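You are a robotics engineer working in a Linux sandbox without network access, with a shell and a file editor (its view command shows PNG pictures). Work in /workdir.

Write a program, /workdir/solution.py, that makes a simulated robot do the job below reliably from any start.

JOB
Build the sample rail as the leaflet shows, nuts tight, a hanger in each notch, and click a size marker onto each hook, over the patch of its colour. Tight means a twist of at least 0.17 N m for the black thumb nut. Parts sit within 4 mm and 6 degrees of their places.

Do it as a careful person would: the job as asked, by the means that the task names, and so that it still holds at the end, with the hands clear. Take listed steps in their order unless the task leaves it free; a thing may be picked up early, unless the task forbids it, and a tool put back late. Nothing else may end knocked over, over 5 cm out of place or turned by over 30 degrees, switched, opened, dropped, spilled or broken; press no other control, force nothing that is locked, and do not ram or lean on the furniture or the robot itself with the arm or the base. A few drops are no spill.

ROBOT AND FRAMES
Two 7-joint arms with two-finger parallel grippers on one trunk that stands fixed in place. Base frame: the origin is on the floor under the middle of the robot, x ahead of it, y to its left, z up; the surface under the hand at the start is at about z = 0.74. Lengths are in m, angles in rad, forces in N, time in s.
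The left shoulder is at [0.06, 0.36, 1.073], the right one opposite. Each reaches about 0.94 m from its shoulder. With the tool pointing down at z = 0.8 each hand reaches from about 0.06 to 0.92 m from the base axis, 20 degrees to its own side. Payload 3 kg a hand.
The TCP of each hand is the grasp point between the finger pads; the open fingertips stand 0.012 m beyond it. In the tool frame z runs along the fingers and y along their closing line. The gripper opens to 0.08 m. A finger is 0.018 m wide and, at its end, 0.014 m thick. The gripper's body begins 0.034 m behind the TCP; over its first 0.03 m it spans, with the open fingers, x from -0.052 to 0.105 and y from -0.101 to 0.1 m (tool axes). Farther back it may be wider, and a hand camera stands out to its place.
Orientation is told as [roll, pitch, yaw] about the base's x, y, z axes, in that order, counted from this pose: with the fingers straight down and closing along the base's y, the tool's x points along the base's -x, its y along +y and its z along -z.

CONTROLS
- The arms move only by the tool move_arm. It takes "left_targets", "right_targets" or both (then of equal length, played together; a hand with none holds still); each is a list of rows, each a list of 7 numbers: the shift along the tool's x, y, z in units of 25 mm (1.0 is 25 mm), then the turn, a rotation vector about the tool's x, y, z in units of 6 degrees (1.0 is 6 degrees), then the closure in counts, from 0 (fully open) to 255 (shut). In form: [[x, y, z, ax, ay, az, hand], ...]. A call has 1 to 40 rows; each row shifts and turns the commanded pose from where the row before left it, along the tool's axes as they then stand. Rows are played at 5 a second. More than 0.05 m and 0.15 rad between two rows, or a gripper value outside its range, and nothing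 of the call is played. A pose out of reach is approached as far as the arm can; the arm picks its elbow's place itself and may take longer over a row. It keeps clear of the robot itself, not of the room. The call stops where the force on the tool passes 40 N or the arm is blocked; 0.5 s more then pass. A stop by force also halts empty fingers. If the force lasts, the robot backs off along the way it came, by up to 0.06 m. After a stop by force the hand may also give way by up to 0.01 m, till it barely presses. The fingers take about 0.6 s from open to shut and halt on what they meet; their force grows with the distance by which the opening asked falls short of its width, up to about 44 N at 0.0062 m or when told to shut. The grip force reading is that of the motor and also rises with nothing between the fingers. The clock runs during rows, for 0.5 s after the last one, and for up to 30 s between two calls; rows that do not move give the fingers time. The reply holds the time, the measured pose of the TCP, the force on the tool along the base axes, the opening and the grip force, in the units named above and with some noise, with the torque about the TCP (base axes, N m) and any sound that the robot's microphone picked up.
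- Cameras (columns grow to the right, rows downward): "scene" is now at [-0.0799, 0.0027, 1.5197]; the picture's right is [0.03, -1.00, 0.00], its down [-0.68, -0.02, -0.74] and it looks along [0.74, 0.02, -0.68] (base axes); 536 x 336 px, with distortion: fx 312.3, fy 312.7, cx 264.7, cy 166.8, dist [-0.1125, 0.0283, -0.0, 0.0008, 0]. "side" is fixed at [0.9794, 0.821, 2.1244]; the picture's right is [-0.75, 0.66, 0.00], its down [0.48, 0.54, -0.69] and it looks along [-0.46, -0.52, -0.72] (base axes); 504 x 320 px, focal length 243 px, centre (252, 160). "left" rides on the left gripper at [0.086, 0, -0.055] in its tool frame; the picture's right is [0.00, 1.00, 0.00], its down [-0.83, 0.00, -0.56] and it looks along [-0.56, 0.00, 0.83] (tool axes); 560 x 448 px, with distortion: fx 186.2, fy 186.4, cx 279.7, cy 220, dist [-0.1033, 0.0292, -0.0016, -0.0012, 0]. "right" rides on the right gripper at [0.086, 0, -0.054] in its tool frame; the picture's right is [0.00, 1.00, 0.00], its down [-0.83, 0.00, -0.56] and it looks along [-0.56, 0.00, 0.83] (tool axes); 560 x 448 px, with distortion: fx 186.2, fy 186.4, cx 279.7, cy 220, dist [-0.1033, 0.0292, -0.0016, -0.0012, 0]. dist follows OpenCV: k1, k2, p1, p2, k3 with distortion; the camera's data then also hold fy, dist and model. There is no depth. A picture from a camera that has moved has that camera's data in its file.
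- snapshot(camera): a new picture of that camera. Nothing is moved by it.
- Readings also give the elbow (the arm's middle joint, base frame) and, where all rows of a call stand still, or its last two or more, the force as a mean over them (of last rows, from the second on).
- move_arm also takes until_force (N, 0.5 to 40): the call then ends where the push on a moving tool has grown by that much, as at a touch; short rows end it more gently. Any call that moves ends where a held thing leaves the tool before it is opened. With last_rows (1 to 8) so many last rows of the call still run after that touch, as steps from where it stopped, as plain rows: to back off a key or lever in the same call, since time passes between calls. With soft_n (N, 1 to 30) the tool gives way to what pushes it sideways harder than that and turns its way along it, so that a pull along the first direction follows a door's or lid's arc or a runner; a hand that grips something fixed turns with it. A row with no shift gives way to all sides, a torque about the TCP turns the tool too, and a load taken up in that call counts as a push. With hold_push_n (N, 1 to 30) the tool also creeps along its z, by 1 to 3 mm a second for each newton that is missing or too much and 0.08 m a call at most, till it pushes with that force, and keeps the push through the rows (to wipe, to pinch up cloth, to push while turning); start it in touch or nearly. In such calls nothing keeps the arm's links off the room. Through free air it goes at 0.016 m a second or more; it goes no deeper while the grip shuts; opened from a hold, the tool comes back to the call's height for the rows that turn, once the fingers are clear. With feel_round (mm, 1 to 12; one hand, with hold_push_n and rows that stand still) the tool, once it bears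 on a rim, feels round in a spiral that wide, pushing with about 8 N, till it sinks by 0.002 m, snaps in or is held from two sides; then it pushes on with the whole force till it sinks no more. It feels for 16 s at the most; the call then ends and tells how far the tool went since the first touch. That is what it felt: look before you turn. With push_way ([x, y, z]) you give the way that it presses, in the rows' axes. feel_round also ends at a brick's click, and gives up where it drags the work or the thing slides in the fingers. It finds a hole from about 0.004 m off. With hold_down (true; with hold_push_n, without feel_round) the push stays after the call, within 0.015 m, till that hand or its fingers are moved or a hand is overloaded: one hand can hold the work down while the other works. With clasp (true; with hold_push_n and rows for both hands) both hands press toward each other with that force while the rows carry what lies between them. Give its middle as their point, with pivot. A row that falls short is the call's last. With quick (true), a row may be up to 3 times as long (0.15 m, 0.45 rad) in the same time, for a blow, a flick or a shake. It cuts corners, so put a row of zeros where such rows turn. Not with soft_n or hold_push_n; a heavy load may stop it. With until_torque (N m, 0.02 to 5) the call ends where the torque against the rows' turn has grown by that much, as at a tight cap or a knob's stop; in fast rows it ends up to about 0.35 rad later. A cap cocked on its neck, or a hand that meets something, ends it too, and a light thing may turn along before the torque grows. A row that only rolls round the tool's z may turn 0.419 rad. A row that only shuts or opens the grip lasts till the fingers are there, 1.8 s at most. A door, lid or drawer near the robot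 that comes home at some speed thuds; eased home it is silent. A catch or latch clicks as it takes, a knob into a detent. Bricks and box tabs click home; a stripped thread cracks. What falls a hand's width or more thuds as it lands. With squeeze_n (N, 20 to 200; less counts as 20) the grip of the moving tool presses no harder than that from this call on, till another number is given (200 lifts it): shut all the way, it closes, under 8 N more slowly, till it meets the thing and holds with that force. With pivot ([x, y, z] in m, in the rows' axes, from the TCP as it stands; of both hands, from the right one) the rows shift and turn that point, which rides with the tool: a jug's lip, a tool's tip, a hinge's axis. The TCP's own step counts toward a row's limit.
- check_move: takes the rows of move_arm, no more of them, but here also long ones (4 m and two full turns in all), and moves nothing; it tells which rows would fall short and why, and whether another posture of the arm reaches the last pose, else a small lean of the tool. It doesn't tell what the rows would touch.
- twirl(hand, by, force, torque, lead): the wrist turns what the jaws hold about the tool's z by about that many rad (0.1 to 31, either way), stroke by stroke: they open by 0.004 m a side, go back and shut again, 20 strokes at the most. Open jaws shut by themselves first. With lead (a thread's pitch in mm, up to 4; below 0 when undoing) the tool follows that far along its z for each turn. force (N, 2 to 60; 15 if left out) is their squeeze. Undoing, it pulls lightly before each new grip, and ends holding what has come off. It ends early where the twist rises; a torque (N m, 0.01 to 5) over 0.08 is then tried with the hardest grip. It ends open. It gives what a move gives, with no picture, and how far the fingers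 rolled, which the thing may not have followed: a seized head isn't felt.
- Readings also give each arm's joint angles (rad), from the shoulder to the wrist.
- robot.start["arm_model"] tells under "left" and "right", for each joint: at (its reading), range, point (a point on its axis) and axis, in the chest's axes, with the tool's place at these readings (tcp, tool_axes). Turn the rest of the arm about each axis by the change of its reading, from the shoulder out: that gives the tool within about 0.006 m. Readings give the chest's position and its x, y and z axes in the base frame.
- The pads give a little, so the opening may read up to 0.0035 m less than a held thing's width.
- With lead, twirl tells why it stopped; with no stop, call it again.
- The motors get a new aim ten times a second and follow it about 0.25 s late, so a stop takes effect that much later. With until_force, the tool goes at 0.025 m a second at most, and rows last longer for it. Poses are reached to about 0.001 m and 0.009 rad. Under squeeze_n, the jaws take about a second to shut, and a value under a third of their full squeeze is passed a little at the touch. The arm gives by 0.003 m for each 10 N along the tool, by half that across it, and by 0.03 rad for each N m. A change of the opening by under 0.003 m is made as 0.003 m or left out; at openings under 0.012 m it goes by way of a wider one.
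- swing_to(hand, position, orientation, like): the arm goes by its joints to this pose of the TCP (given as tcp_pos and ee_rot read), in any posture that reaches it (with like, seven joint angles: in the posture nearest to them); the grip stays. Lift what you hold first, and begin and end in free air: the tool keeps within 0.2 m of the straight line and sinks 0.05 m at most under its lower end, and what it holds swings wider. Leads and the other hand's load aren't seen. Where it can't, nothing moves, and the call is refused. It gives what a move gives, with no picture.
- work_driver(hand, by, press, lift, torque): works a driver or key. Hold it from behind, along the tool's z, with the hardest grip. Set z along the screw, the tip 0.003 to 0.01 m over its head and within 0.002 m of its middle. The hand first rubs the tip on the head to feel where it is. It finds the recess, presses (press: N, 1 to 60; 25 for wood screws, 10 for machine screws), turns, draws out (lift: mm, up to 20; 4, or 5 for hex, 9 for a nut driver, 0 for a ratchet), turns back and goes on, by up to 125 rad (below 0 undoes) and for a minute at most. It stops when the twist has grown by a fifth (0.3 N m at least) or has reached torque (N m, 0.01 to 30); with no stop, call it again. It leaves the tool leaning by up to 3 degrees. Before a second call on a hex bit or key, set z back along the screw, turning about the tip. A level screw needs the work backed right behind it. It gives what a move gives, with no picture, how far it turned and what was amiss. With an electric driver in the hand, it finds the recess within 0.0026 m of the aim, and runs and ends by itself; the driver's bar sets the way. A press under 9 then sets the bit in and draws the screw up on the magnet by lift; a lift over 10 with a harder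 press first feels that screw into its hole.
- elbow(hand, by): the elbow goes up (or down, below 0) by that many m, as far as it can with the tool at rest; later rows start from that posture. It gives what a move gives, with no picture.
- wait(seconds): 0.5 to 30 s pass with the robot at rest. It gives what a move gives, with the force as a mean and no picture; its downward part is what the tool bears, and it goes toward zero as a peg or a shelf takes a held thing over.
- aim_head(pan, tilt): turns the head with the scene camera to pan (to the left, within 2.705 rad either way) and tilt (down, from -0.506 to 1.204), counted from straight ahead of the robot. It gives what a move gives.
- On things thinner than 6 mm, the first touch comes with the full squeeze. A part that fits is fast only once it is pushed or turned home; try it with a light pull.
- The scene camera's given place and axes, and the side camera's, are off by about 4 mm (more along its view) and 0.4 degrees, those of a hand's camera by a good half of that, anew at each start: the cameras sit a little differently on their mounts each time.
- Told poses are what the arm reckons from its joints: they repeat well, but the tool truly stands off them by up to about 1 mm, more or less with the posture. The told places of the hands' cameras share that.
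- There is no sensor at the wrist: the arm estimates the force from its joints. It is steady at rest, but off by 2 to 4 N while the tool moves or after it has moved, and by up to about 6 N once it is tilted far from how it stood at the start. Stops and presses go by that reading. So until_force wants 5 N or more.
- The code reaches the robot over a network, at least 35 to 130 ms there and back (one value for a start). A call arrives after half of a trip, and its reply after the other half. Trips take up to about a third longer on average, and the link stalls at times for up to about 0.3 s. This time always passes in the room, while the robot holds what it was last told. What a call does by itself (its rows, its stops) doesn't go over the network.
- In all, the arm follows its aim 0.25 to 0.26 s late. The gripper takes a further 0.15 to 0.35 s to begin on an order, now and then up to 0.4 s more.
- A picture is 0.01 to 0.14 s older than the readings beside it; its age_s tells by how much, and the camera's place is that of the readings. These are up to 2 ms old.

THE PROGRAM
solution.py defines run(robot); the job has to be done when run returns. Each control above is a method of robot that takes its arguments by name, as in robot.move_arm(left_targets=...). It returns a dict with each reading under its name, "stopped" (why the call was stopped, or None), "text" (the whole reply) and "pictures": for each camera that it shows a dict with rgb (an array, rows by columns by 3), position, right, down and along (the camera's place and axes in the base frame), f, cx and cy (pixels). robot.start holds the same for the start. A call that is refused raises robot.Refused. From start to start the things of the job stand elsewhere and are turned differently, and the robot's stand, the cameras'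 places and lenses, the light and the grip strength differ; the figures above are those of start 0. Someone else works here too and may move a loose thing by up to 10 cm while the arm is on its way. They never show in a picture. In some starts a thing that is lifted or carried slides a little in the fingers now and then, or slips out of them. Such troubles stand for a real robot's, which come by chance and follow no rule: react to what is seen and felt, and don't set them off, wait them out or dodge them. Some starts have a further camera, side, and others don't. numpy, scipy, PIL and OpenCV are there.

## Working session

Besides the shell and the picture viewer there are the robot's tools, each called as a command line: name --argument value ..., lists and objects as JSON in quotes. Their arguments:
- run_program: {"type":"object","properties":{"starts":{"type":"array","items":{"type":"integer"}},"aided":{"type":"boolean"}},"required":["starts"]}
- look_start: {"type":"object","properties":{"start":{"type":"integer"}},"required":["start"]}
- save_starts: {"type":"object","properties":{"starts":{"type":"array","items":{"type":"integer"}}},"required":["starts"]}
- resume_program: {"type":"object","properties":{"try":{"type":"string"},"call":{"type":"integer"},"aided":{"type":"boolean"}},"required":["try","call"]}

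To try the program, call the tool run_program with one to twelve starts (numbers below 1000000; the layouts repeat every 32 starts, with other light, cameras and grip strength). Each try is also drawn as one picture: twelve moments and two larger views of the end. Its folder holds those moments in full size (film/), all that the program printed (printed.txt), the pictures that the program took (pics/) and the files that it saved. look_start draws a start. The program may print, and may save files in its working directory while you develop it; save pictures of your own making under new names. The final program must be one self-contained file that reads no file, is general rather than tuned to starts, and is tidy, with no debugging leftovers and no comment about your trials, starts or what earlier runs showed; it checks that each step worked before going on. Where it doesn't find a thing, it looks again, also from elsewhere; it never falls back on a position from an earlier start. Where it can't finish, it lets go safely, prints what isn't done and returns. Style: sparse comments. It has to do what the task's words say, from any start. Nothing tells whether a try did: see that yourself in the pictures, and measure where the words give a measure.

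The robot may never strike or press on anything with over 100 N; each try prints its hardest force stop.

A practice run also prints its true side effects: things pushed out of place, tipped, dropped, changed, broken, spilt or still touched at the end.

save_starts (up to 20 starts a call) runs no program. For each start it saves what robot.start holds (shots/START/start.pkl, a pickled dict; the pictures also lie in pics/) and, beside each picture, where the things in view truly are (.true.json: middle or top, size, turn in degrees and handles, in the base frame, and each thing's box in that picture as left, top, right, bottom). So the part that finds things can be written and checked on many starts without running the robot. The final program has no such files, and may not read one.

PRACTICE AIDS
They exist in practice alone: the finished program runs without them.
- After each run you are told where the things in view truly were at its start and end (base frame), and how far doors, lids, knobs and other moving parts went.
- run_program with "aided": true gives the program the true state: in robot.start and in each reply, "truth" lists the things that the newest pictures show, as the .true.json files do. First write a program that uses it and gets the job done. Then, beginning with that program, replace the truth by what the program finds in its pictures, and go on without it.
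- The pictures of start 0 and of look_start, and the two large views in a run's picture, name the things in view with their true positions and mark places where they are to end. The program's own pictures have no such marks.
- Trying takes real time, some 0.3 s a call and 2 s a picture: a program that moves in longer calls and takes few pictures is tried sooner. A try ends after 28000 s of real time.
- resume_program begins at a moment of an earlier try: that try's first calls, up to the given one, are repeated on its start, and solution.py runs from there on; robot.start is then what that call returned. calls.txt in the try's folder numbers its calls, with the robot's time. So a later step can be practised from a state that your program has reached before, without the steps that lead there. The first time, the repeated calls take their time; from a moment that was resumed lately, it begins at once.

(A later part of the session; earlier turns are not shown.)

```bash
cd /workdir && wc -l src/*.py && cat src/10_geometry.py
```

```text
  223 src/10_geometry.py
  141 src/20_views.py
  181 src/25_finding.py
  180 src/30_arms.py
  236 src/40_scene.py
  347 src/50_handling.py
   94 src/60_foot.py
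  339 src/70_job.py
 1741 total
"""Builds the sample rail: foot, posts, notched rail, thumb nuts, hangers and size markers."""
import itertools

import cv2
import numpy as np
from scipy import fft, ndimage
from scipy.optimize import linear_sum_assignment
from scipy.spatial import ConvexHull
from scipy.spatial.transform import Rotation

MM = 0.001
DEG = np.pi / 180
X, Y, Z = np.eye(3)
TOOL_DOWN = np.diag([-1.0, 1.0, -1.0])
TABLE = 0.74


class Trouble(Exception):
    """A step did not work."""


# ---------------------------------------------------------------- poses (4 x 4 matrices)

def rot(vector):
    return cv2.Rodrigues(np.asarray(vector, float))[0]


def rotvec(matrix):
    return Rotation.from_matrix(matrix[:3, :3]).as_rotvec()


def frame(place=(0, 0, 0), axes=np.eye(3)):
    pose = np.eye(4)
    pose[:3, :3], pose[:3, 3] = axes, place
    return pose


def shift(x=0.0, y=0.0, z=0.0):
    return frame((x, y, z))


def turn(axis, angle):
    return frame(axes=rot(np.asarray(axis) * angle))


def flat(x, y, z, yaw):
    return frame((x, y, z), rot(Z * yaw))


def inv(pose):
    return frame(-pose[:3, :3].T @ pose[:3, 3], pose[:3, :3].T)


def apply(pose, points):
    return np.asarray(points) @ pose[:3, :3].T + pose[:3, 3]


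def unit(vectors):
    vectors = np.asarray(vectors, float)
    return vectors / np.maximum(np.linalg.norm(vectors, axis=-1, keepdims=True), 1e-12)


def wrap(angle, period=2 * np.pi):
    return (angle + period / 2) % period - period / 2


def heading(vector):
    return np.arctan2(vector[1], vector[0])


def angle_between(a, b):
    return np.arccos(np.clip(unit(a) @ unit(b), -1, 1))


def aligning(a, b):
    """The least rotation that takes direction a to b."""
    return rot(unit(np.cross(a, b)) * angle_between(a, b))


def distance(a, b):
    return np.linalg.norm(a[:3, 3] - b[:3, 3])


def tool_pose(place, yaw=0.0, pitch=0.0):
    return frame(place, rot(Z * yaw) @ rot(Y * pitch) @ TOOL_DOWN)


# ---------------------------------------------------------------- shapes of the parts (given in mm)

def box(xs, ys, zs):
    return np.array(list(itertools.product(xs, ys, zs)), float)


def ring(radius, z, x=0.0, sides=12):
    a = np.linspace(0, 2 * np.pi, sides + 1)
    return np.c_[x + radius * np.cos(a), radius * np.sin(a), np.full(sides + 1, z)]


def drum(radius, bottom, top, x=0.0):
    return np.r_[ring(radius, bottom, x), ring(radius, top, x)]


def slab(outline, thickness):
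    return np.array([(x, y, z) for x, z in outline for y in (-thickness / 2, thickness / 2)], float)


def square(x, y, z, half_x, half_y):
    return [(x + i * half_x, y + j * half_y, z) for i, j in ((-1, -1), (1, -1), (1, 1), (-1, 1), (-1, -1))]


class Shape:
    """A union of convex solids and of lines drawn on them, with sample points along all edges."""

    def __init__(self, solids, lines=(), step=2.0):
        hulls = [ConvexHull(np.asarray(s, float) * MM) for s in solids]
        self.planes = [np.unique(h.equations.round(7), axis=0) for h in hulls]
        self.corners = np.concatenate([h.points[h.vertices] for h in hulls] or [np.zeros((1, 3))])
        self.middle, self.half = (self.corners.min(0) + self.corners.max(0)) / 2, np.ptp(self.corners, axis=0) / 2
        self.radius = np.linalg.norm(self.half)
        self.step = step * MM
        rows = []
        for k, hull in enumerate(hulls):
            for i, neighbours in enumerate(hull.neighbors):
                for j in neighbours[neighbours > i]:
                    normals = hull.equations[[i, j], :3]
                    if normals[0] @ normals[1] < 0.99:
                        ends = hull.points[np.intersect1d(hull.simplices[i], hull.simplices[j])]
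                        edge = self._samples(*ends, normals)
                        for other in self.planes[:k] + self.planes[k + 1:]:
                            edge = edge[(edge[:, :3] @ other[:, :3].T + other[:, 3]).max(1) > 0.05 * MM]
                        rows.append(edge)
        for line in lines:
            line = np.asarray(line, float) * MM
            rows += [self._samples(a, b, np.zeros((2, 3))) for a, b in zip(line, line[1:])]
        rows = np.concatenate(rows)
        self.points, self.tangents, self.normals = rows[:, :3], rows[:, 3:6], rows[:, 6:].reshape(-1, 2, 3)
        self.sharp = (self.normals[:, 0] * self.normals[:, 1]).sum(1) < 0.6

    def _samples(self, a, b, normals):
        n = max(1, round(np.linalg.norm(b - a) / self.step))
        points = a + np.outer((np.arange(n) + 0.5) / n, b - a)
        return np.c_[points, np.tile(np.r_[(b - a) / n, normals.ravel()], (n, 1))]

    def gap(self, points):
        """A lower bound of each point's distance from the shape, below 0 inside."""
        return np.min([(points @ p[:, :3].T + p[:, 3]).max(-1) for p in self.planes], axis=0)

    def least_gap(self, points, enough):
        near = (np.abs(points - self.middle) < self.half + enough).all(1)
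        return self.gap(points[near]).min(initial=enough) if near.any() else enough

    def hides(self, points, eye, margin):
        """Which of the points the shape, grown by margin, hides from the eye."""
        hidden = np.zeros(len(points), bool)
        if np.linalg.norm(np.cross(unit(points - eye), self.middle - eye), axis=1).min(initial=9) > self.radius + margin:
            return hidden
        for p in self.planes:
            near = points @ p[:, :3].T + p[:, 3] - margin
            rate = (eye - points) @ p[:, :3].T + 1e-12
            enter = np.where(rate < 0, -near / rate, 0).max(1)
            leave = np.where(rate > 0, -near / rate, 1).min(1)
            hidden |= enter < leave
        return hidden


SOCKET_X, SOCKET_TOP, PLATE_TOP = 148 * MM, 39 * MM, 10 * MM
POST_LENGTH, STUD_LENGTH, EYE_HEIGHT, NOTCH_FLOOR = 160 * MM, 26 * MM, 14 * MM, 14 * MM
NUT_HEIGHT, BOARD_TOP, RIB_TOP = 12 * MM, 8 * MM, 16 * MM
HANGER_DROP, HANGER_PITCH = 116 * MM, 36 * MM
NOTCHES = (np.arange(6) - 2.5) * 40 * MM
PATCHES = np.array([(x, -46 * MM, PLATE_TOP) for x in NOTCHES])

FOOT = Shape([box((-172, 172), (-60, 60), (0, 10))]
             + [box((x - 13.5, x + 13.5), (-13.5, 13.5), (10, 39)) for x in (-148, 148)],
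             [square(x / MM, -46, 10, 9.5, 8.5) for x in NOTCHES], step=3)
POST = Shape([box((-9, 9), (-9, 9), (0, 160)), drum(2.5, 160, 186)])
RAIL = Shape([box((-137, 137), (-4.2, 4.2), (0, 14))]
             + [box((x - 11, x + 11), (-9, 9), (0, 14)) for x in (-148, 148)]
             + [slab([(x - 15, 14), (x + 15, 14), (x + 10, 18), (x - 10, 18)], 8) for x in range(-120, 121, 40)],
             [ring(4.2, z, x) for x in (-148, 148) for z in (0, 14)])
NUT = Shape([drum(12.2, -6, 6)], [ring(3, z) for z in (-6, 6)])
MARKER = Shape([box((-14, 14), (-8, 8), (-10, 10))], step=1.5)
HANGER = Shape([slab(outline, 7) for outline in (
    [(-116, -116), (116, -116), (117, -109), (-117, -109)],
    [(-19, -61), (19, -61), (19, -49.5), (-19, -49.5)],
    [(-10, -49.5), (4, -49.5), (-8, -26), (-17, -26)],
    [(-17, -26), (-8, -26), (-5.5, 0), (-13.5, 0)],
    [(-13.5, 0), (13.5, 0), (12, 6), (-12, 6)],
    [(5.5, 0), (13.5, 0), (14, -12), (8, -14)],
    *([(s * 19, -61), (s * 19, -49.5), (s * 117, -85), (s * 112, -95)] for s in (-1, 1)),
    *([(s * 117, -85), (s * 120, -94), (s * 117, -109), (s * 112, -109), (s * 112, -95)] for s in (-1, 1)))]
    + [slab([(-8, 6), (8, 6), (6, 13), (-6, 13)], 3)])
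BOARD = Shape([box((-165, 165), (-105, 105), (0, 8))]
              + [box((x - 4, x + 4), (y, 95), (8, 16)) for x, y in ((-100, -42), (0, -42), (100, 61))], step=4)
RACK = Shape([box((-125, 125), (-111, 111), (0, 8))], step=6)
LEAFLET = Shape([box((0, 3), (-211, 211), (0, 300))], step=8)
CLUTTER = Shape([box((-20, 200), (215, 700), (0, 100))], step=10)
EDGE = Shape([], [[(0, -400, 0), (0, 400, 0)]], step=6)
PADS = Shape([], [[(9.9, s * 42.6, 7.8), (9.9, s * 48.5, 7.8), (9.9, s * 48.5, -5.7), (-8.1, s * 48.5, -5.7),
                   (-8.1, s * 40.6, -5.7)] for s in (-1, 1)], step=1)
FINGER = Shape([box((-10, 10), (0, 13.5), (-7, 11.5)),
                np.r_[box((-10, 10), (8, 14), (-7,)), box((-11, 11), (10, 27), (-25, -34))]])
PALM = Shape([box((-23, 23), (-102, 102), (-120, -34)), box((-52, -23), (-17, 17), (-85, -44)),
              drum(45, -260, -120)], step=5)
CAMERA = Shape([slab([(89, -48), (108, -70), (92, -86), (72, -62)], 28),
                slab([(80, -64), (80, -80), (23, -104), (23, -90)], 14)], step=4)
FOREARM = Shape([drum(52, -55, 130)[:, [0, 2, 1]], np.r_[box((-48, 48), (55, 125), (0,)), drum(60, 200, 390)]], step=15)


def gripper(pose, gap):
    """The gripper's pieces with their poses; the camera comes last."""
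    return [(FINGER, pose @ shift(y=gap / 2)), (FINGER, pose @ turn(Z, np.pi) @ shift(y=gap / 2)),
            (PALM, pose), (CAMERA, pose)]


def resting(shape, attitude, level):
    """The shape's pose with its middle over the origin and its underside `level` above the table."""
    pose = attitude @ frame(-shape.middle)
    return shift(z=TABLE + level - apply(pose, shape.corners)[:, 2].min()) @ pose


def turned_about(point, rotation, pose):
    return frame(point, rotation) @ frame(-point) @ pose
```

```bash
cd /workdir && cat src/20_views.py
```

```text
# ---------------------------------------------------------------- pictures

COLOURS = ('yellow', 'orange', 'red', 'purple', 'blue', 'green')
# log(red / green) and log(blue / green)
TINTS = dict(yellow=(0.18, -0.95), orange=(0.5, -0.62), red=(1.0, -0.1), purple=(0.32, 0.55), blue=(-0.47, 0.47),
             green=(-0.63, -0.5), wood=(0.19, -0.32), grey=(0.0, 0.0))
FATTENING = 0.4
FAT = [0]  #dev


class View:
    """A picture with its camera. `blocks` lists (shape, pose) of what rides in front of the lens."""

    def __init__(self, picture, mount=np.eye(4), blocks=()):
        u, _, v = np.linalg.svd(np.array([picture['right'], picture['down'], picture['along']], float).T)
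        self.told = frame(picture['position'], u @ v)
        self.pose = self.told @ mount
        self.focal = np.array([picture['f'], picture.get('fy', picture['f'])], float)
        self.centre = np.array([picture['cx'], picture['cy']]) - 0.5
        self.lens = np.array(picture.get('dist', np.zeros(5)), float)
        self.rgb = np.asarray(picture['rgb'], np.float32)
        self.size = np.array(self.rgb.shape[1::-1])
        self.blocks = list(blocks)
        smooth, level = (cv2.GaussianBlur(self.rgb, (0, 0), blur) for blur in (0.6, 4))
        self.slopes = [cv2.Scharr(smooth, cv2.CV_32F, *d) / (32 * (level + 20)) for d in ((1, 0), (0, 1))]
        self.grain = max(3 * np.median(np.linalg.norm(self.slopes[0], axis=2)), 0.02)
        tint = np.log((smooth[..., ::2] + 8) / (smooth[..., 1:2] + 8))
        tint -= np.median(tint[np.linalg.norm(tint, axis=2) < 0.2], axis=0)
        self.tints = np.linalg.norm(tint[:, :, None] - np.float32(list(TINTS.values())), axis=3).argmin(2)

    @property
    def eye(self):
        return self.pose[:3, 3]

    def pixels(self, points, pose=None):
        q = apply(inv(self.pose if pose is None else pose), points)
        x, y = np.moveaxis(np.clip(q[..., :2] / np.maximum(q[..., 2:], 1e-4), -3, 3), -1, 0)
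        k1, k2, p1, p2, k3 = self.lens
        r = x * x + y * y
        radial = 1 + r * (k1 + r * (k2 + r * k3))
        return np.stack([x * radial + 2 * p1 * x * y + p2 * (r + 2 * x * x),
                         y * radial + p1 * (r + 2 * y * y) + 2 * p2 * x * y], -1) * self.focal + self.centre

    def sees(self, points, others=()):
        uv = self.pixels(points)
        seen = (uv > 3).all(1) & (uv < self.size - 4).all(1) & (apply(inv(self.pose), points)[:, 2] > 0.01)
        for shape, pose in [*self.blocks, *others]:
            back = inv(pose)
            seen[seen] = ~shape.hides(apply(back, points[seen]), apply(back, self.eye), 0.7 * MM)
        return seen

    def read(self, image, uv):
        uv = uv.astype(np.float32)
        return cv2.remap(image, uv[..., 0], uv[..., 1], cv2.INTER_LINEAR, borderMode=cv2.BORDER_REPLICATE)

    def colours(self, points):
        return self.read(self.rgb, self.pixels(points))

    def mask(self, tint):
        return np.float32(self.tints == list(TINTS).index(tint))

    def edges(self, uv, normals, reach):
        """Offsets and strengths (0 to 1) of the clearest edges along each normal."""
        offsets = np.arange(-reach - 1, reach + 1.1, 0.5)
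        line = uv[:, None] + offsets[None, :, None] * normals[:, None]
        gx, gy = (self.read(s, line) for s in self.slopes)
        nx, ny = normals[:, 0, None, None], normals[:, 1, None, None]
        rise = np.linalg.norm(gx * nx + gy * ny, axis=2)
        clear = np.maximum(rise - np.linalg.norm(gy * nx - gx * ny, axis=2), 0)[:, 2:-2]
        before, here, after = rise[:, :-4], rise[:, 2:-2], rise[:, 4:]
        peak = (here >= rise[:, 1:-3]) & (here > rise[:, 3:-1]) & (here > (before + after) / 2)
        exact = offsets[2:-2] + np.clip((after - before) / (2 * (2 * here - before - after) + 1e-9), -0.6, 0.6)
        strength = peak * clear ** 2 / (clear ** 2 + 2 * self.grain ** 2)
        best = np.argsort(-strength, axis=1)[:, :8]
        return np.take_along_axis(exact, best, 1), np.take_along_axis(strength, best, 1)


def outline(shape, pose, view, others=()):
    """The shape's edge points in a view, their normals in the picture, their weights, which way is out
    (0 for an inner edge), and which are not hidden."""
    eye = apply(inv(pose), view.eye)
    facing = (shape.normals * unit(eye - shape.points)[:, None]).sum(2) >= 0
    rim = facing[:, 0] != facing[:, 1]
    keep = rim | (facing.all(1) & shape.sharp)
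    keep[keep] = ~shape.hides(shape.points[keep], eye, -0.05 * MM)
    keep[keep] = view.sees(apply(pose, shape.points[keep]))
    points = shape.points[keep]
    step, out = (view.pixels(apply(pose, points + way / 2)) - view.pixels(apply(pose, points - way / 2))
                 for way in (shape.tangents[keep], shape.normals[keep].sum(1) * MM))
    normals, weights = unit(step) @ [[0, 1], [-1, 0]], np.minimum(np.linalg.norm(step, axis=1) / 3, 1.5)
    return points, normals, weights, rim[keep] * np.sign((out * normals).sum(1)), view.sees(apply(pose, points), others)


def fit(shape, start, views, shifts, turns, axes=None, others=(), tries=120):
    """The pose near `start` whose edges match the views best, and the share of its edges that match.

    shifts (mm) and turns (degrees) tell how far off `start` may be, along and about `axes`
    (by default the base axes, at the shape's middle). A seventh unknown is how much a picture fattens the shape.
    """
    axes = frame(apply(start, shape.middle)) if axes is None else axes
    spread = np.r_[np.broadcast_to(shifts, 3) * MM, np.broadcast_to(turns, 3) * DEG, 0]
    random = np.random.default_rng(0)
    state, score = np.zeros(7), 0.0

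    def posed(d):
        return axes @ frame(d[:3] * spread[:3], rot(d[3:6] * spread[3:6])) @ inv(axes) @ start

    for scatter, count in ((1.0, tries), (0.25, tries // 4), (0.0, 1), (0.0, 1)):
        poses = [posed(state + 0.01 * d) for d in np.r_[np.zeros((1, 7)), np.eye(6, 7)]]
        found, total = [], 5
        for view in views:
            *parts, free = outline(shape, poses[0], view, others)
            total += parts[2] @ np.where(free, 1, 0.3)
            stride = 1 + free.sum() // 400 if scatter else 1
            points, normals, weights, out = (part[free][::stride] for part in parts)
            if len(points):
                uv = np.array([view.pixels(apply(p, points)) for p in poses])
                rates = ((uv[1:] - uv[0]) * normals).sum(2).T / 0.01
                reach = int(np.clip(2.5 * scatter * np.percentile(np.linalg.norm(rates, axis=1), 90), 4, 50))
                found.append((np.c_[rates, FATTENING * out], weights * stride, *view.edges(uv[0], normals, reach)))
        if not found:
            return start, 0.0
        rates, weights, offsets, strengths = (np.concatenate(a).astype(np.float32) for a in zip(*found))
        steps = random.uniform(-1.7, 1.7, (count, 7)) * scatter * (spread > 0)
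        steps[0] = 0
        widest = np.clip(0.3 * scatter * np.median(np.linalg.norm(rates, axis=1)), 1.0, 5.0)
        outer = (rates[:, :, None] * rates[:, None, :]).reshape(-1, 49)
        for blur in np.geomspace(widest, 0.7, 9):
            miss = offsets - (steps.astype(np.float32) @ rates.T)[:, :, None]
            match = strengths * np.exp(miss * miss * np.float32(-0.5 / blur ** 2))
            share = match * (weights / (match.sum(2) + 0.15))[:, :, None] * np.float32(0.25 / blur ** 2)
            normal = (share.sum(2) @ outer).reshape(-1, 7, 7) + np.eye(7)
            steps = np.linalg.solve(normal, ((share * offsets).sum(2) @ rates - state)[:, :, None])[:, :, 0]
        miss = offsets - (steps @ rates.T)[:, :, None]
        scores = (strengths * np.exp(-0.5 * miss ** 2)).max(2) @ weights / total
        best = np.argmax(scores - 0.005 * ((state + steps) ** 2).sum(1))
        state, score = np.r_[(state + steps[best])[:6], 0], scores[best]
        FAT[0] = steps[best][6] * FATTENING  #dev
    return posed(state), score
```

```bash
cd /workdir && cat src/25_finding.py
```

```text
# ---------------------------------------------------------------- finding things

def camera_mount(pictures, lens):
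    """How a hand's camera sits off its told place, from the open finger pads in its pictures."""
    still = dict(pictures[0], position=lens[:3, 3], right=lens[:3, 0], down=lens[:3, 1], along=lens[:3, 2],
                 rgb=np.median([p['rgb'] for p in pictures], axis=0))
    view = View(still)
    pad = view.colours(np.array([[(4 * MM, y, -3 * MM) for y in (-45 * MM, 45 * MM)]])).mean()
    rough, _ = fit(PADS, np.eye(4), [View(dict(still, rgb=np.minimum(still['rgb'], 1.5 * pad + 10)))], 3, 0)
    exact, _ = fit(PADS, rough, [view], 0.5, 0)
    return frame(-lens[:3, :3].T @ exact[:3, 3])


class Grid:
    """Square cells over a piece of the table."""

    def __init__(self, low, high, cell):
        self.low, self.cell = np.array(low, float), cell
        self.xy = np.stack(np.meshgrid(*(np.arange(a, b, cell) for a, b in zip(low, high)), indexing='ij'), -1)
        self.shape = self.xy.shape[:2]

    def at(self, z):
        return np.dstack([self.xy, np.full(self.shape, z)])

    def seen(self, view, z, others=()):
        points = self.at(z)[::4, ::4]
        seen = view.sees(points.reshape(-1, 3), others).reshape(points.shape[:2])
        return cv2.resize(seen.astype(np.float32), self.shape[::-1]) > 0.99

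    def peaks(self, scores, apart, count):
        """The cells of the highest local maxima."""
        cells = np.argwhere((scores == ndimage.maximum_filter(scores, 2 * int(apart / self.cell) + 1)) & (scores > 0))
        return [tuple(c) for c in cells[np.argsort(-scores[tuple(cells.T)])[:count]]]

    def merge(self, views, z, measure, others=()):
        """The mean of a measure over the views that show each cell."""
        points, seen = self.at(z), [self.seen(view, z, others) for view in views]
        return sum(s * measure(view, view.pixels(points)) for s, view in zip(seen, views)) / (sum(seen) + 0.3)

    def match(self, field, places, weights, yaws, count, spins=0):
        """Where weighted places (complex numbers) cover the most of a field, as poses at height 0."""
        spectrum, scores = fft.fft2(field), []
        for spin in np.exp(1j * np.asarray(yaws)):
            cells, stamp = np.round(places * spin / self.cell), np.zeros(self.shape, complex)
            np.add.at(stamp, (cells.real.astype(int) % self.shape[0], cells.imag.astype(int) % self.shape[1]),
                      weights * spin ** spins)
            scores.append(np.float32(fft.ifft2(spectrum * fft.fft2(stamp).conj()).real))
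        best = np.argmax(scores, axis=0)
        return [flat(*self.xy[c], 0, yaws[best[c]]) for c in self.peaks(np.max(scores, axis=0), 12 * MM, count)]


def edge_field(view, uv):
    """Clearness and doubled direction of the edges in a resampled picture, as complex numbers."""
    image = np.log(cv2.GaussianBlur(view.read(view.rgb, uv), (0, 0), 0.8) + 20)
    field = ((np.gradient(image, axis=0) + 1j * np.gradient(image, axis=1)) ** 2).sum(2)
    return field / (np.abs(field) + 0.08 ** 2)


def dark_field(view, uv):
    return np.log(110 / (view.read(view.rgb, uv).max(2) + 10))


def tint_field(tint):
    return lambda view, uv: view.read(view.mask(tint), uv)


def search_edges(shape, rest, views, grid, yaws, count, others=(), level=None, within=1):
    """Likely poses of a shape that lies as in `rest` but for its place and yaw, by the edges of its upper side."""
    points, along = apply(rest, shape.points), unit(shape.tangents @ rest[:3, :3].T)
    keep = (np.abs(along[:, 2]) < 0.7) & (((shape.normals @ rest[2, :3]).max(1) > 0.4) | ~shape.normals.any((1, 2)))
    level = np.median(points[keep, 2]) if level is None else level
    keep &= np.abs(points[:, 2] - level) < 4.5 * MM
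    places, directions = points[keep, :2] @ [1, 1j], along[keep, :2] @ [1, 1j]
    field = grid.merge(views, level, edge_field, others) * within
    return [pose @ rest for pose in grid.match(field, places, -directions ** 2, np.asarray(yaws) * DEG, count, 2)]


def search_patch(field, grid, half, rim, yaws, count):
    """Likely poses of a rectangle within which a field is high, and low on a rim around it."""
    places = Grid(-np.add(half, rim), np.add(half, rim), grid.cell).xy.reshape(-1, 2) + grid.cell / 2
    inside = (np.abs(places) < half).all(1)
    return grid.match(field, places @ [1, 1j], inside / inside.sum() - ~inside / (~inside).sum(), np.asarray(yaws) * DEG, count)


def best_fit(shape, starts, views, shifts, turns, others=()):
    return max((fit(shape, start, views, shifts, turns, others=others, tries=40) for start in starts),
               key=lambda found: found[1], default=(None, 0.0))


def marker_guesses(colour, place, views):
    """Poses near `place` in which a marker's outline matches the blots of its colour."""
    angles = np.arange(24) * 15 * DEG
    ways, blots = np.array([np.cos(angles), np.sin(angles)]), []
    for view in views:
        centre, size = view.pixels(place), view.focal[0] / np.linalg.norm(place - view.eye) * MM
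        labels, _ = ndimage.label(cv2.morphologyEx(view.mask(colour), cv2.MORPH_OPEN, np.ones((3, 3))))
        cells = np.argwhere(labels)[:, ::-1]
        ids, away = labels[labels > 0], np.linalg.norm(cells - centre, axis=1) / size
        cells = cells[np.isin(ids, ids[away < 12]) & (away < 40)]
        if len(cells) > (8 * size) ** 2 and view.sees(place + MARKER.corners).all():
            blots.append((view, size, (cells @ ways).max(0) + 1.5))
    if not blots:
        return []
    axes = Rotation.from_matrix([rot(Z * yaw) @ rot(a * 90 * DEG) for a in (Z, X, Y) for yaw in angles[:12]])
    places, core = np.tile(place, (len(axes), 1)), MARKER.corners - 1.5 * MM * np.sign(MARKER.corners)
    for k in range(16):
        arms = core @ axes.as_matrix().transpose(0, 2, 1)
        nudged = places[:, None] + arms + np.array([0 * arms, *(0 * arms + MM * a for a in np.eye(3)),
                                                    *(np.cross(0.05 * a, arms) for a in np.eye(3))])
        reach = np.concatenate([((view.pixels(nudged) @ ways).max(2) - edge) / size + 1 for view, size, edge in blots], 2)
        miss, rates = reach[0], (reach[1:] - reach[0]).transpose(1, 0, 2)
        weights = 1 / (1 + (miss / np.where(miss > 0, 1, 2) / max(1, 4 - k / 2)) ** 2)
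        stiffness = np.diag([0.1, 0.1, 0.5, *[30 if k < 6 else 1] * 2, 0.1])
        step = -np.linalg.solve((rates * weights[:, None]) @ rates.transpose(0, 2, 1) + stiffness,
                                rates @ (weights * miss)[:, :, None])[:, :, 0]
        places, axes = places + MM * step[:, :3], Rotation.from_rotvec(0.05 * step[:, 3:]) * axes
    costs = np.minimum(np.abs(miss), 3).mean(1)
    guesses = []
    for k in np.argsort(costs):
        if all(np.abs(np.diag(axes[k].as_matrix().T @ g[:3, :3])).min() < 0.97 for g in guesses):
            guesses.append(frame(places[k], axes[k].as_matrix()))
    return guesses[:5]


def face_shades(pose, views, axis, sign):
    """For each view of a marker's face: its weight, and the brightness of the middle's extremes against the rim."""
    half = MARKER.corners.max(0)
    long, short = (k for k in range(3) if k != axis)
    points = np.zeros((11, 11, 3))
    points[..., axis] = sign * half[axis]
    points[..., long], points[..., short] = np.meshgrid(np.linspace(-0.6, 0.6, 11) * half[long],
                                                        np.linspace(-0.8, 0.8, 11) * half[short])
    points = apply(pose, points)
    for view in views:
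        sight = view.eye - points[5, 5]
        facing = sign * pose[:3, axis] @ unit(sight)
        if facing > 0.25 and view.sees(points[5]).all():
            shade = view.colours(points)
            rim = max(np.median(shade[row], axis=0).sum() for row in (0, -1))
            yield (facing * 0.12 / np.linalg.norm(sight)) ** 2, np.median(shade[3:8].sum(2), axis=1).min() / rim, \
                np.percentile(shade[2:9].min(2), 90) * 3 / rim


def fit_marker(colour, place, views, others=()):
    """A marker's pose with its slot along -z, how well it matches, and how clearly the slot's side shows."""
    found = []
    for guess in marker_guesses(colour, place, views):
        pose, score = fit(MARKER, guess, views, 1, 4, others=others, tries=40)
        digits = [(weight, (white > 0.9) == (axis == 1)) for axis in range(3) for sign in (-1, 1)
                  for weight, _, white in face_shades(pose, views, axis, sign)]
        agree = sum(w * ok for w, ok in digits) / (sum(w for w, _ in digits) + 1e-6)
        slot = sum(-sign * weight * np.clip((0.78 - dark) / 0.15, -1, 1) for sign in (-1, 1)
                   for weight, dark, _ in face_shades(pose, views, 2, sign))
        found.append((score + 0.2 * (agree - 1), pose if slot > 0 else pose @ turn(X, np.pi), abs(slot)))
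    score, pose, slot = max(found, key=lambda f: f[0], default=(0.0, None, 0.0))
    return pose, score, slot


def nearest(views, place, others):
    return sorted((v for v in views if v.sees(place[None], others)[0]), key=lambda v: np.linalg.norm(v.eye - place))[:3]


def fit_nut(place, views, others=()):
    """A nut near `place`, level, leaning or on edge; what isn't black gets no score."""
    starts = [frame(place, rot(a * 18 * DEG)) for a in (0 * X, X, -X, Y, -Y)]
    standing = [flat(*place, yaw * DEG) @ turn(X, 90 * DEG) for yaw in range(0, 180, 30)]
    pose, score = best_fit(NUT, starts, views, 4.5, (6, 6, 0), others)
    on_edge, rival = best_fit(NUT, standing, views, 4.5, (0, 0, 10), others)
    if rival > score + 0.05:
        pose, score = on_edge, rival
    body = apply(pose, ring(8, 0) * MM)[None]
    shades = [np.median(v.colours(body).max(2)) / np.median(v.rgb) for v in nearest(views, pose[:3, 3], others)]
    return pose, score * (np.median(shades or 1) < 0.65)


def fit_hanger(pose, views, others=()):
    """A hanger that stands on its bar near `pose`, upright or leaning."""
    bar = pose @ shift(z=-HANGER_DROP)
    return fit(HANGER, pose, views, (3, 1.5, 0.5), (5, 0, 1), bar, others)
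```

```bash
cd /workdir && cat src/30_arms.py
```

```text
# ---------------------------------------------------------------- arms

STRETCHED = 0.5


class Chain:
    """An arm's joints, for telling which tool poses it reaches and where its links then lie."""

    def __init__(self, model, chest):
        self.zero = np.array(model['at'])
        self.low, self.high = np.array(model['range']).T
        self.points = apply(chest, model['point'])
        self.axes = unit(model['axis']) @ chest[:3, :3].T
        self.tool = chest @ frame(model['tcp'], np.array(model['tool_axes']).T)
        self.shoulder = self.points[0]

    def forward(self, angles):
        """Tool poses, joint points and joint axes for rows of joint angles."""
        poses = np.tile(np.eye(4), (len(angles), 1, 1))
        points, axes = np.zeros((2, len(angles), 7, 3))
        for k, (point, axis) in enumerate(zip(self.points, self.axes)):
            points[:, k], axes[:, k] = poses[:, :3, :3] @ point + poses[:, :3, 3], poses[:, :3, :3] @ axis
            joint = np.tile(np.eye(4), (len(angles), 1, 1))
            joint[:, :3, :3] = Rotation.from_rotvec(np.outer(angles[:, k] - self.zero[k], axis)).as_matrix()
            joint[:, :3, 3] = point - joint[:, :3, :3] @ point
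            poses = poses @ joint
        return poses @ self.tool, points, axes

    def solve(self, goals):
        """For each goal: the least room (rad) to a joint's stop or a stretched elbow, the angles, the forearm's pose."""
        goals = np.reshape(goals, (-1, 4, 4))
        angles = np.tile(np.r_[0, 0.5, 0, 1.5, 0, 1.1, 0], (len(goals), 1))
        angles[:, 0] = np.arctan2(*(goals[:, 1::-1, 3] - self.shoulder[1::-1]).T) * self.axes[0, 2]
        for k in range(24):
            poses, points, axes = self.forward(angles)
            twist = Rotation.from_matrix(goals[:, :3, :3] @ poses[:, :3, :3].transpose(0, 2, 1)).as_rotvec()
            if k == 0:
                angles[:, 6] += (twist * axes[:, 6]).sum(1)
                continue
            miss = np.c_[goals[:, :3, 3] - poses[:, :3, 3], 0.3 * twist]
            rates = np.concatenate([np.cross(axes, poses[:, None, :3, 3] - points), 0.3 * axes], 2)
            drift = -0.3 * (k < 16) * angles * [0, 0, 1, 0, 0.2, 0, 0]
            rest = miss - (drift[:, None] @ rates)[:, 0]
            pull = np.linalg.solve(rates.transpose(0, 2, 1) @ rates + 2e-4 * np.eye(6), rest[:, :, None])
            change = drift + (rates @ pull)[:, :, 0]
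            angles += change / np.maximum(np.abs(change).max(1, keepdims=True) / 0.4, 1)
            angles[:, 3] = np.maximum(angles[:, 3], STRETCHED)
        middle = (self.low + self.high) / 2
        angles = middle + wrap(angles - middle)
        room = np.minimum(angles - self.low, self.high - angles).min(1)
        room = np.minimum(room, angles[:, 3] - STRETCHED) - 50 * np.linalg.norm(miss, axis=1)
        return room, angles, self.forearms(angles)

    def forearms(self, angles):
        """Poses at the wrist, with y toward the side that it bulges to and z toward the elbow."""
        _, points, axes = self.forward(angles)
        inward, back = axes[:, 5] * -np.sign(self.shoulder[1] * self.axes[5, 1]), -axes[:, 4]
        return [frame(p, np.c_[np.cross(y, z), y, z]) for p, y, z in zip(points[:, 5], inward, back)]


class Arm:
    """One arm with its gripper and camera.

    `aim` is the pose that it was last told, `hold` the pose of the held thing in the tool's frame.
    """

    def __init__(self, body, side):
        self.body, self.side = body, side
        start = body.robot.start
        self.chain = Chain(start['arm_model'][side], frame(start['chest position'], np.array(start['chest axes']).T))
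        self.aim, self.closure, self.grip, self.hold = self.pose, 0, None, None
        picture = start['pictures'][side]
        self.lens = inv(self.pose) @ View(picture).told
        self.mount = camera_mount([picture], self.lens)

    def reading(self, name):
        return np.array(self.body.readings[f'{self.side}_{name}'], float)

    @property
    def pose(self):
        return frame(self.reading('tcp_pos'), Rotation.from_euler('xyz', self.reading('ee_rot')).as_matrix() @ TOOL_DOWN)

    @property
    def gap(self):
        return float(self.reading('finger_gap'))

    @property
    def held(self):
        return self.grip and self.grip.thing

    @property
    def other(self):
        return next(arm for arm in self.body.arms if arm is not self)

    @property
    def outward(self):
        return np.sign(self.chain.shoulder[1])

    def pieces(self, pose):
        return gripper(pose, self.gap) + ([(self.held.shape, pose @ self.hold)] if self.held else [])

    def range_to(self, point):
        return np.linalg.norm((point - self.chain.shoulder)[:2])

    def look(self):
        view = View(self.body.snapshot(self.side), self.mount)
        view.tool = view.told @ inv(self.lens)
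        view.blocks = gripper(view.tool, self.gap)[:-1]
        return view

    def lean_and_spin(self, pose):
        """A pose's tilt from upright and its turn about the tool, counted within the wrist's travel."""
        lean = aligning(-Z, pose[:3, 2])
        middle = heading(pose[:3, 3] - self.chain.shoulder) - self.outward * 45 * DEG
        return rotvec(lean), middle + wrap(heading(lean.T @ -pose[:3, 0]) - middle)

    def way(self, start, goal, step, swing):
        (lean, spin), (end_lean, end_spin) = self.lean_and_spin(start), self.lean_and_spin(goal)
        angle = np.linalg.norm(end_lean - lean) + abs(end_spin - spin)
        count = max(1, int(np.ceil(max(distance(start, goal) / step, angle / swing))))
        return [frame(start[:3, 3] + t * (goal[:3, 3] - start[:3, 3]),
                      rot(lean + t * (end_lean - lean)) @ rot(Z * (spin + t * (end_spin - spin))) @ TOOL_DOWN)
                for t in np.arange(1, count + 1) / count]

    def play(self, poses, **options):
        """Sends the tool through these poses, one a row. Returns why it was stopped, if it was."""
        steps = [inv(a) @ b for a, b in zip([self.aim, *poses], poses)]
        rows = [[*map(float, s[:3, 3] / 0.025), *map(float, rotvec(s) / (6 * DEG)), self.closure] for s in steps]
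        self.aim = poses[-1]
        for k in range(0, len(rows), 40):
            reply = self.body.call('move_arm', **{f'{self.side}_targets': rows[k:k + 40]}, **options)
            if reply['stopped'] or 'out of reach' in reply['text']:
                self.aim = self.pose
                return reply['stopped'] or 'out of reach'
        return None

    def move(self, *goals, step=48 * MM, swing=0.145, rest=0, **options):
        poses = []
        for start, goal in zip([self.aim, *goals], goals):
            poses += poses[-1:] + self.way(start, goal, step, swing)
        return self.play(poses + poses[-1:] * rest, **options)

    def settle(self, goal, within=0.4 * MM):
        """Takes out what is left between the tool and a goal in free air."""
        for _ in range(3):
            self.aim = self.pose
            if distance(self.aim, goal) < within and np.linalg.norm(rotvec(inv(self.aim) @ goal)) < 0.008:
                return
            self.move(goal, step=10 * MM)
        self.aim = self.pose

    def open(self, gap=0.08, **options):
        self.closure = round(255 * float(np.clip(1 - gap / 0.08, 0, 1)))
        return self.play([self.aim] * 2, **options)


class Body:
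    """The robot with its latest readings."""

    def __init__(self, robot):
        self.robot, self.readings = robot, dict(robot.start)
        self.arms = [Arm(self, 'left'), Arm(self, 'right')]
        self.heard = ''

    def call(self, name, **arguments):
        try:
            reply = getattr(self.robot, name)(**arguments)
        except self.robot.Refused as refusal:
            raise Trouble(f'{name} was refused: {refusal}') from refusal
        self.readings.update(reply)
        self.heard += ''.join(line for line in reply['text'].splitlines() if line.startswith('heard'))
        return reply

    def snapshot(self, camera):
        return self.call('snapshot', camera=camera)['pictures'][camera]

    def nearer_arm(self, point):
        return min(self.arms, key=lambda arm: arm.range_to(point))
```

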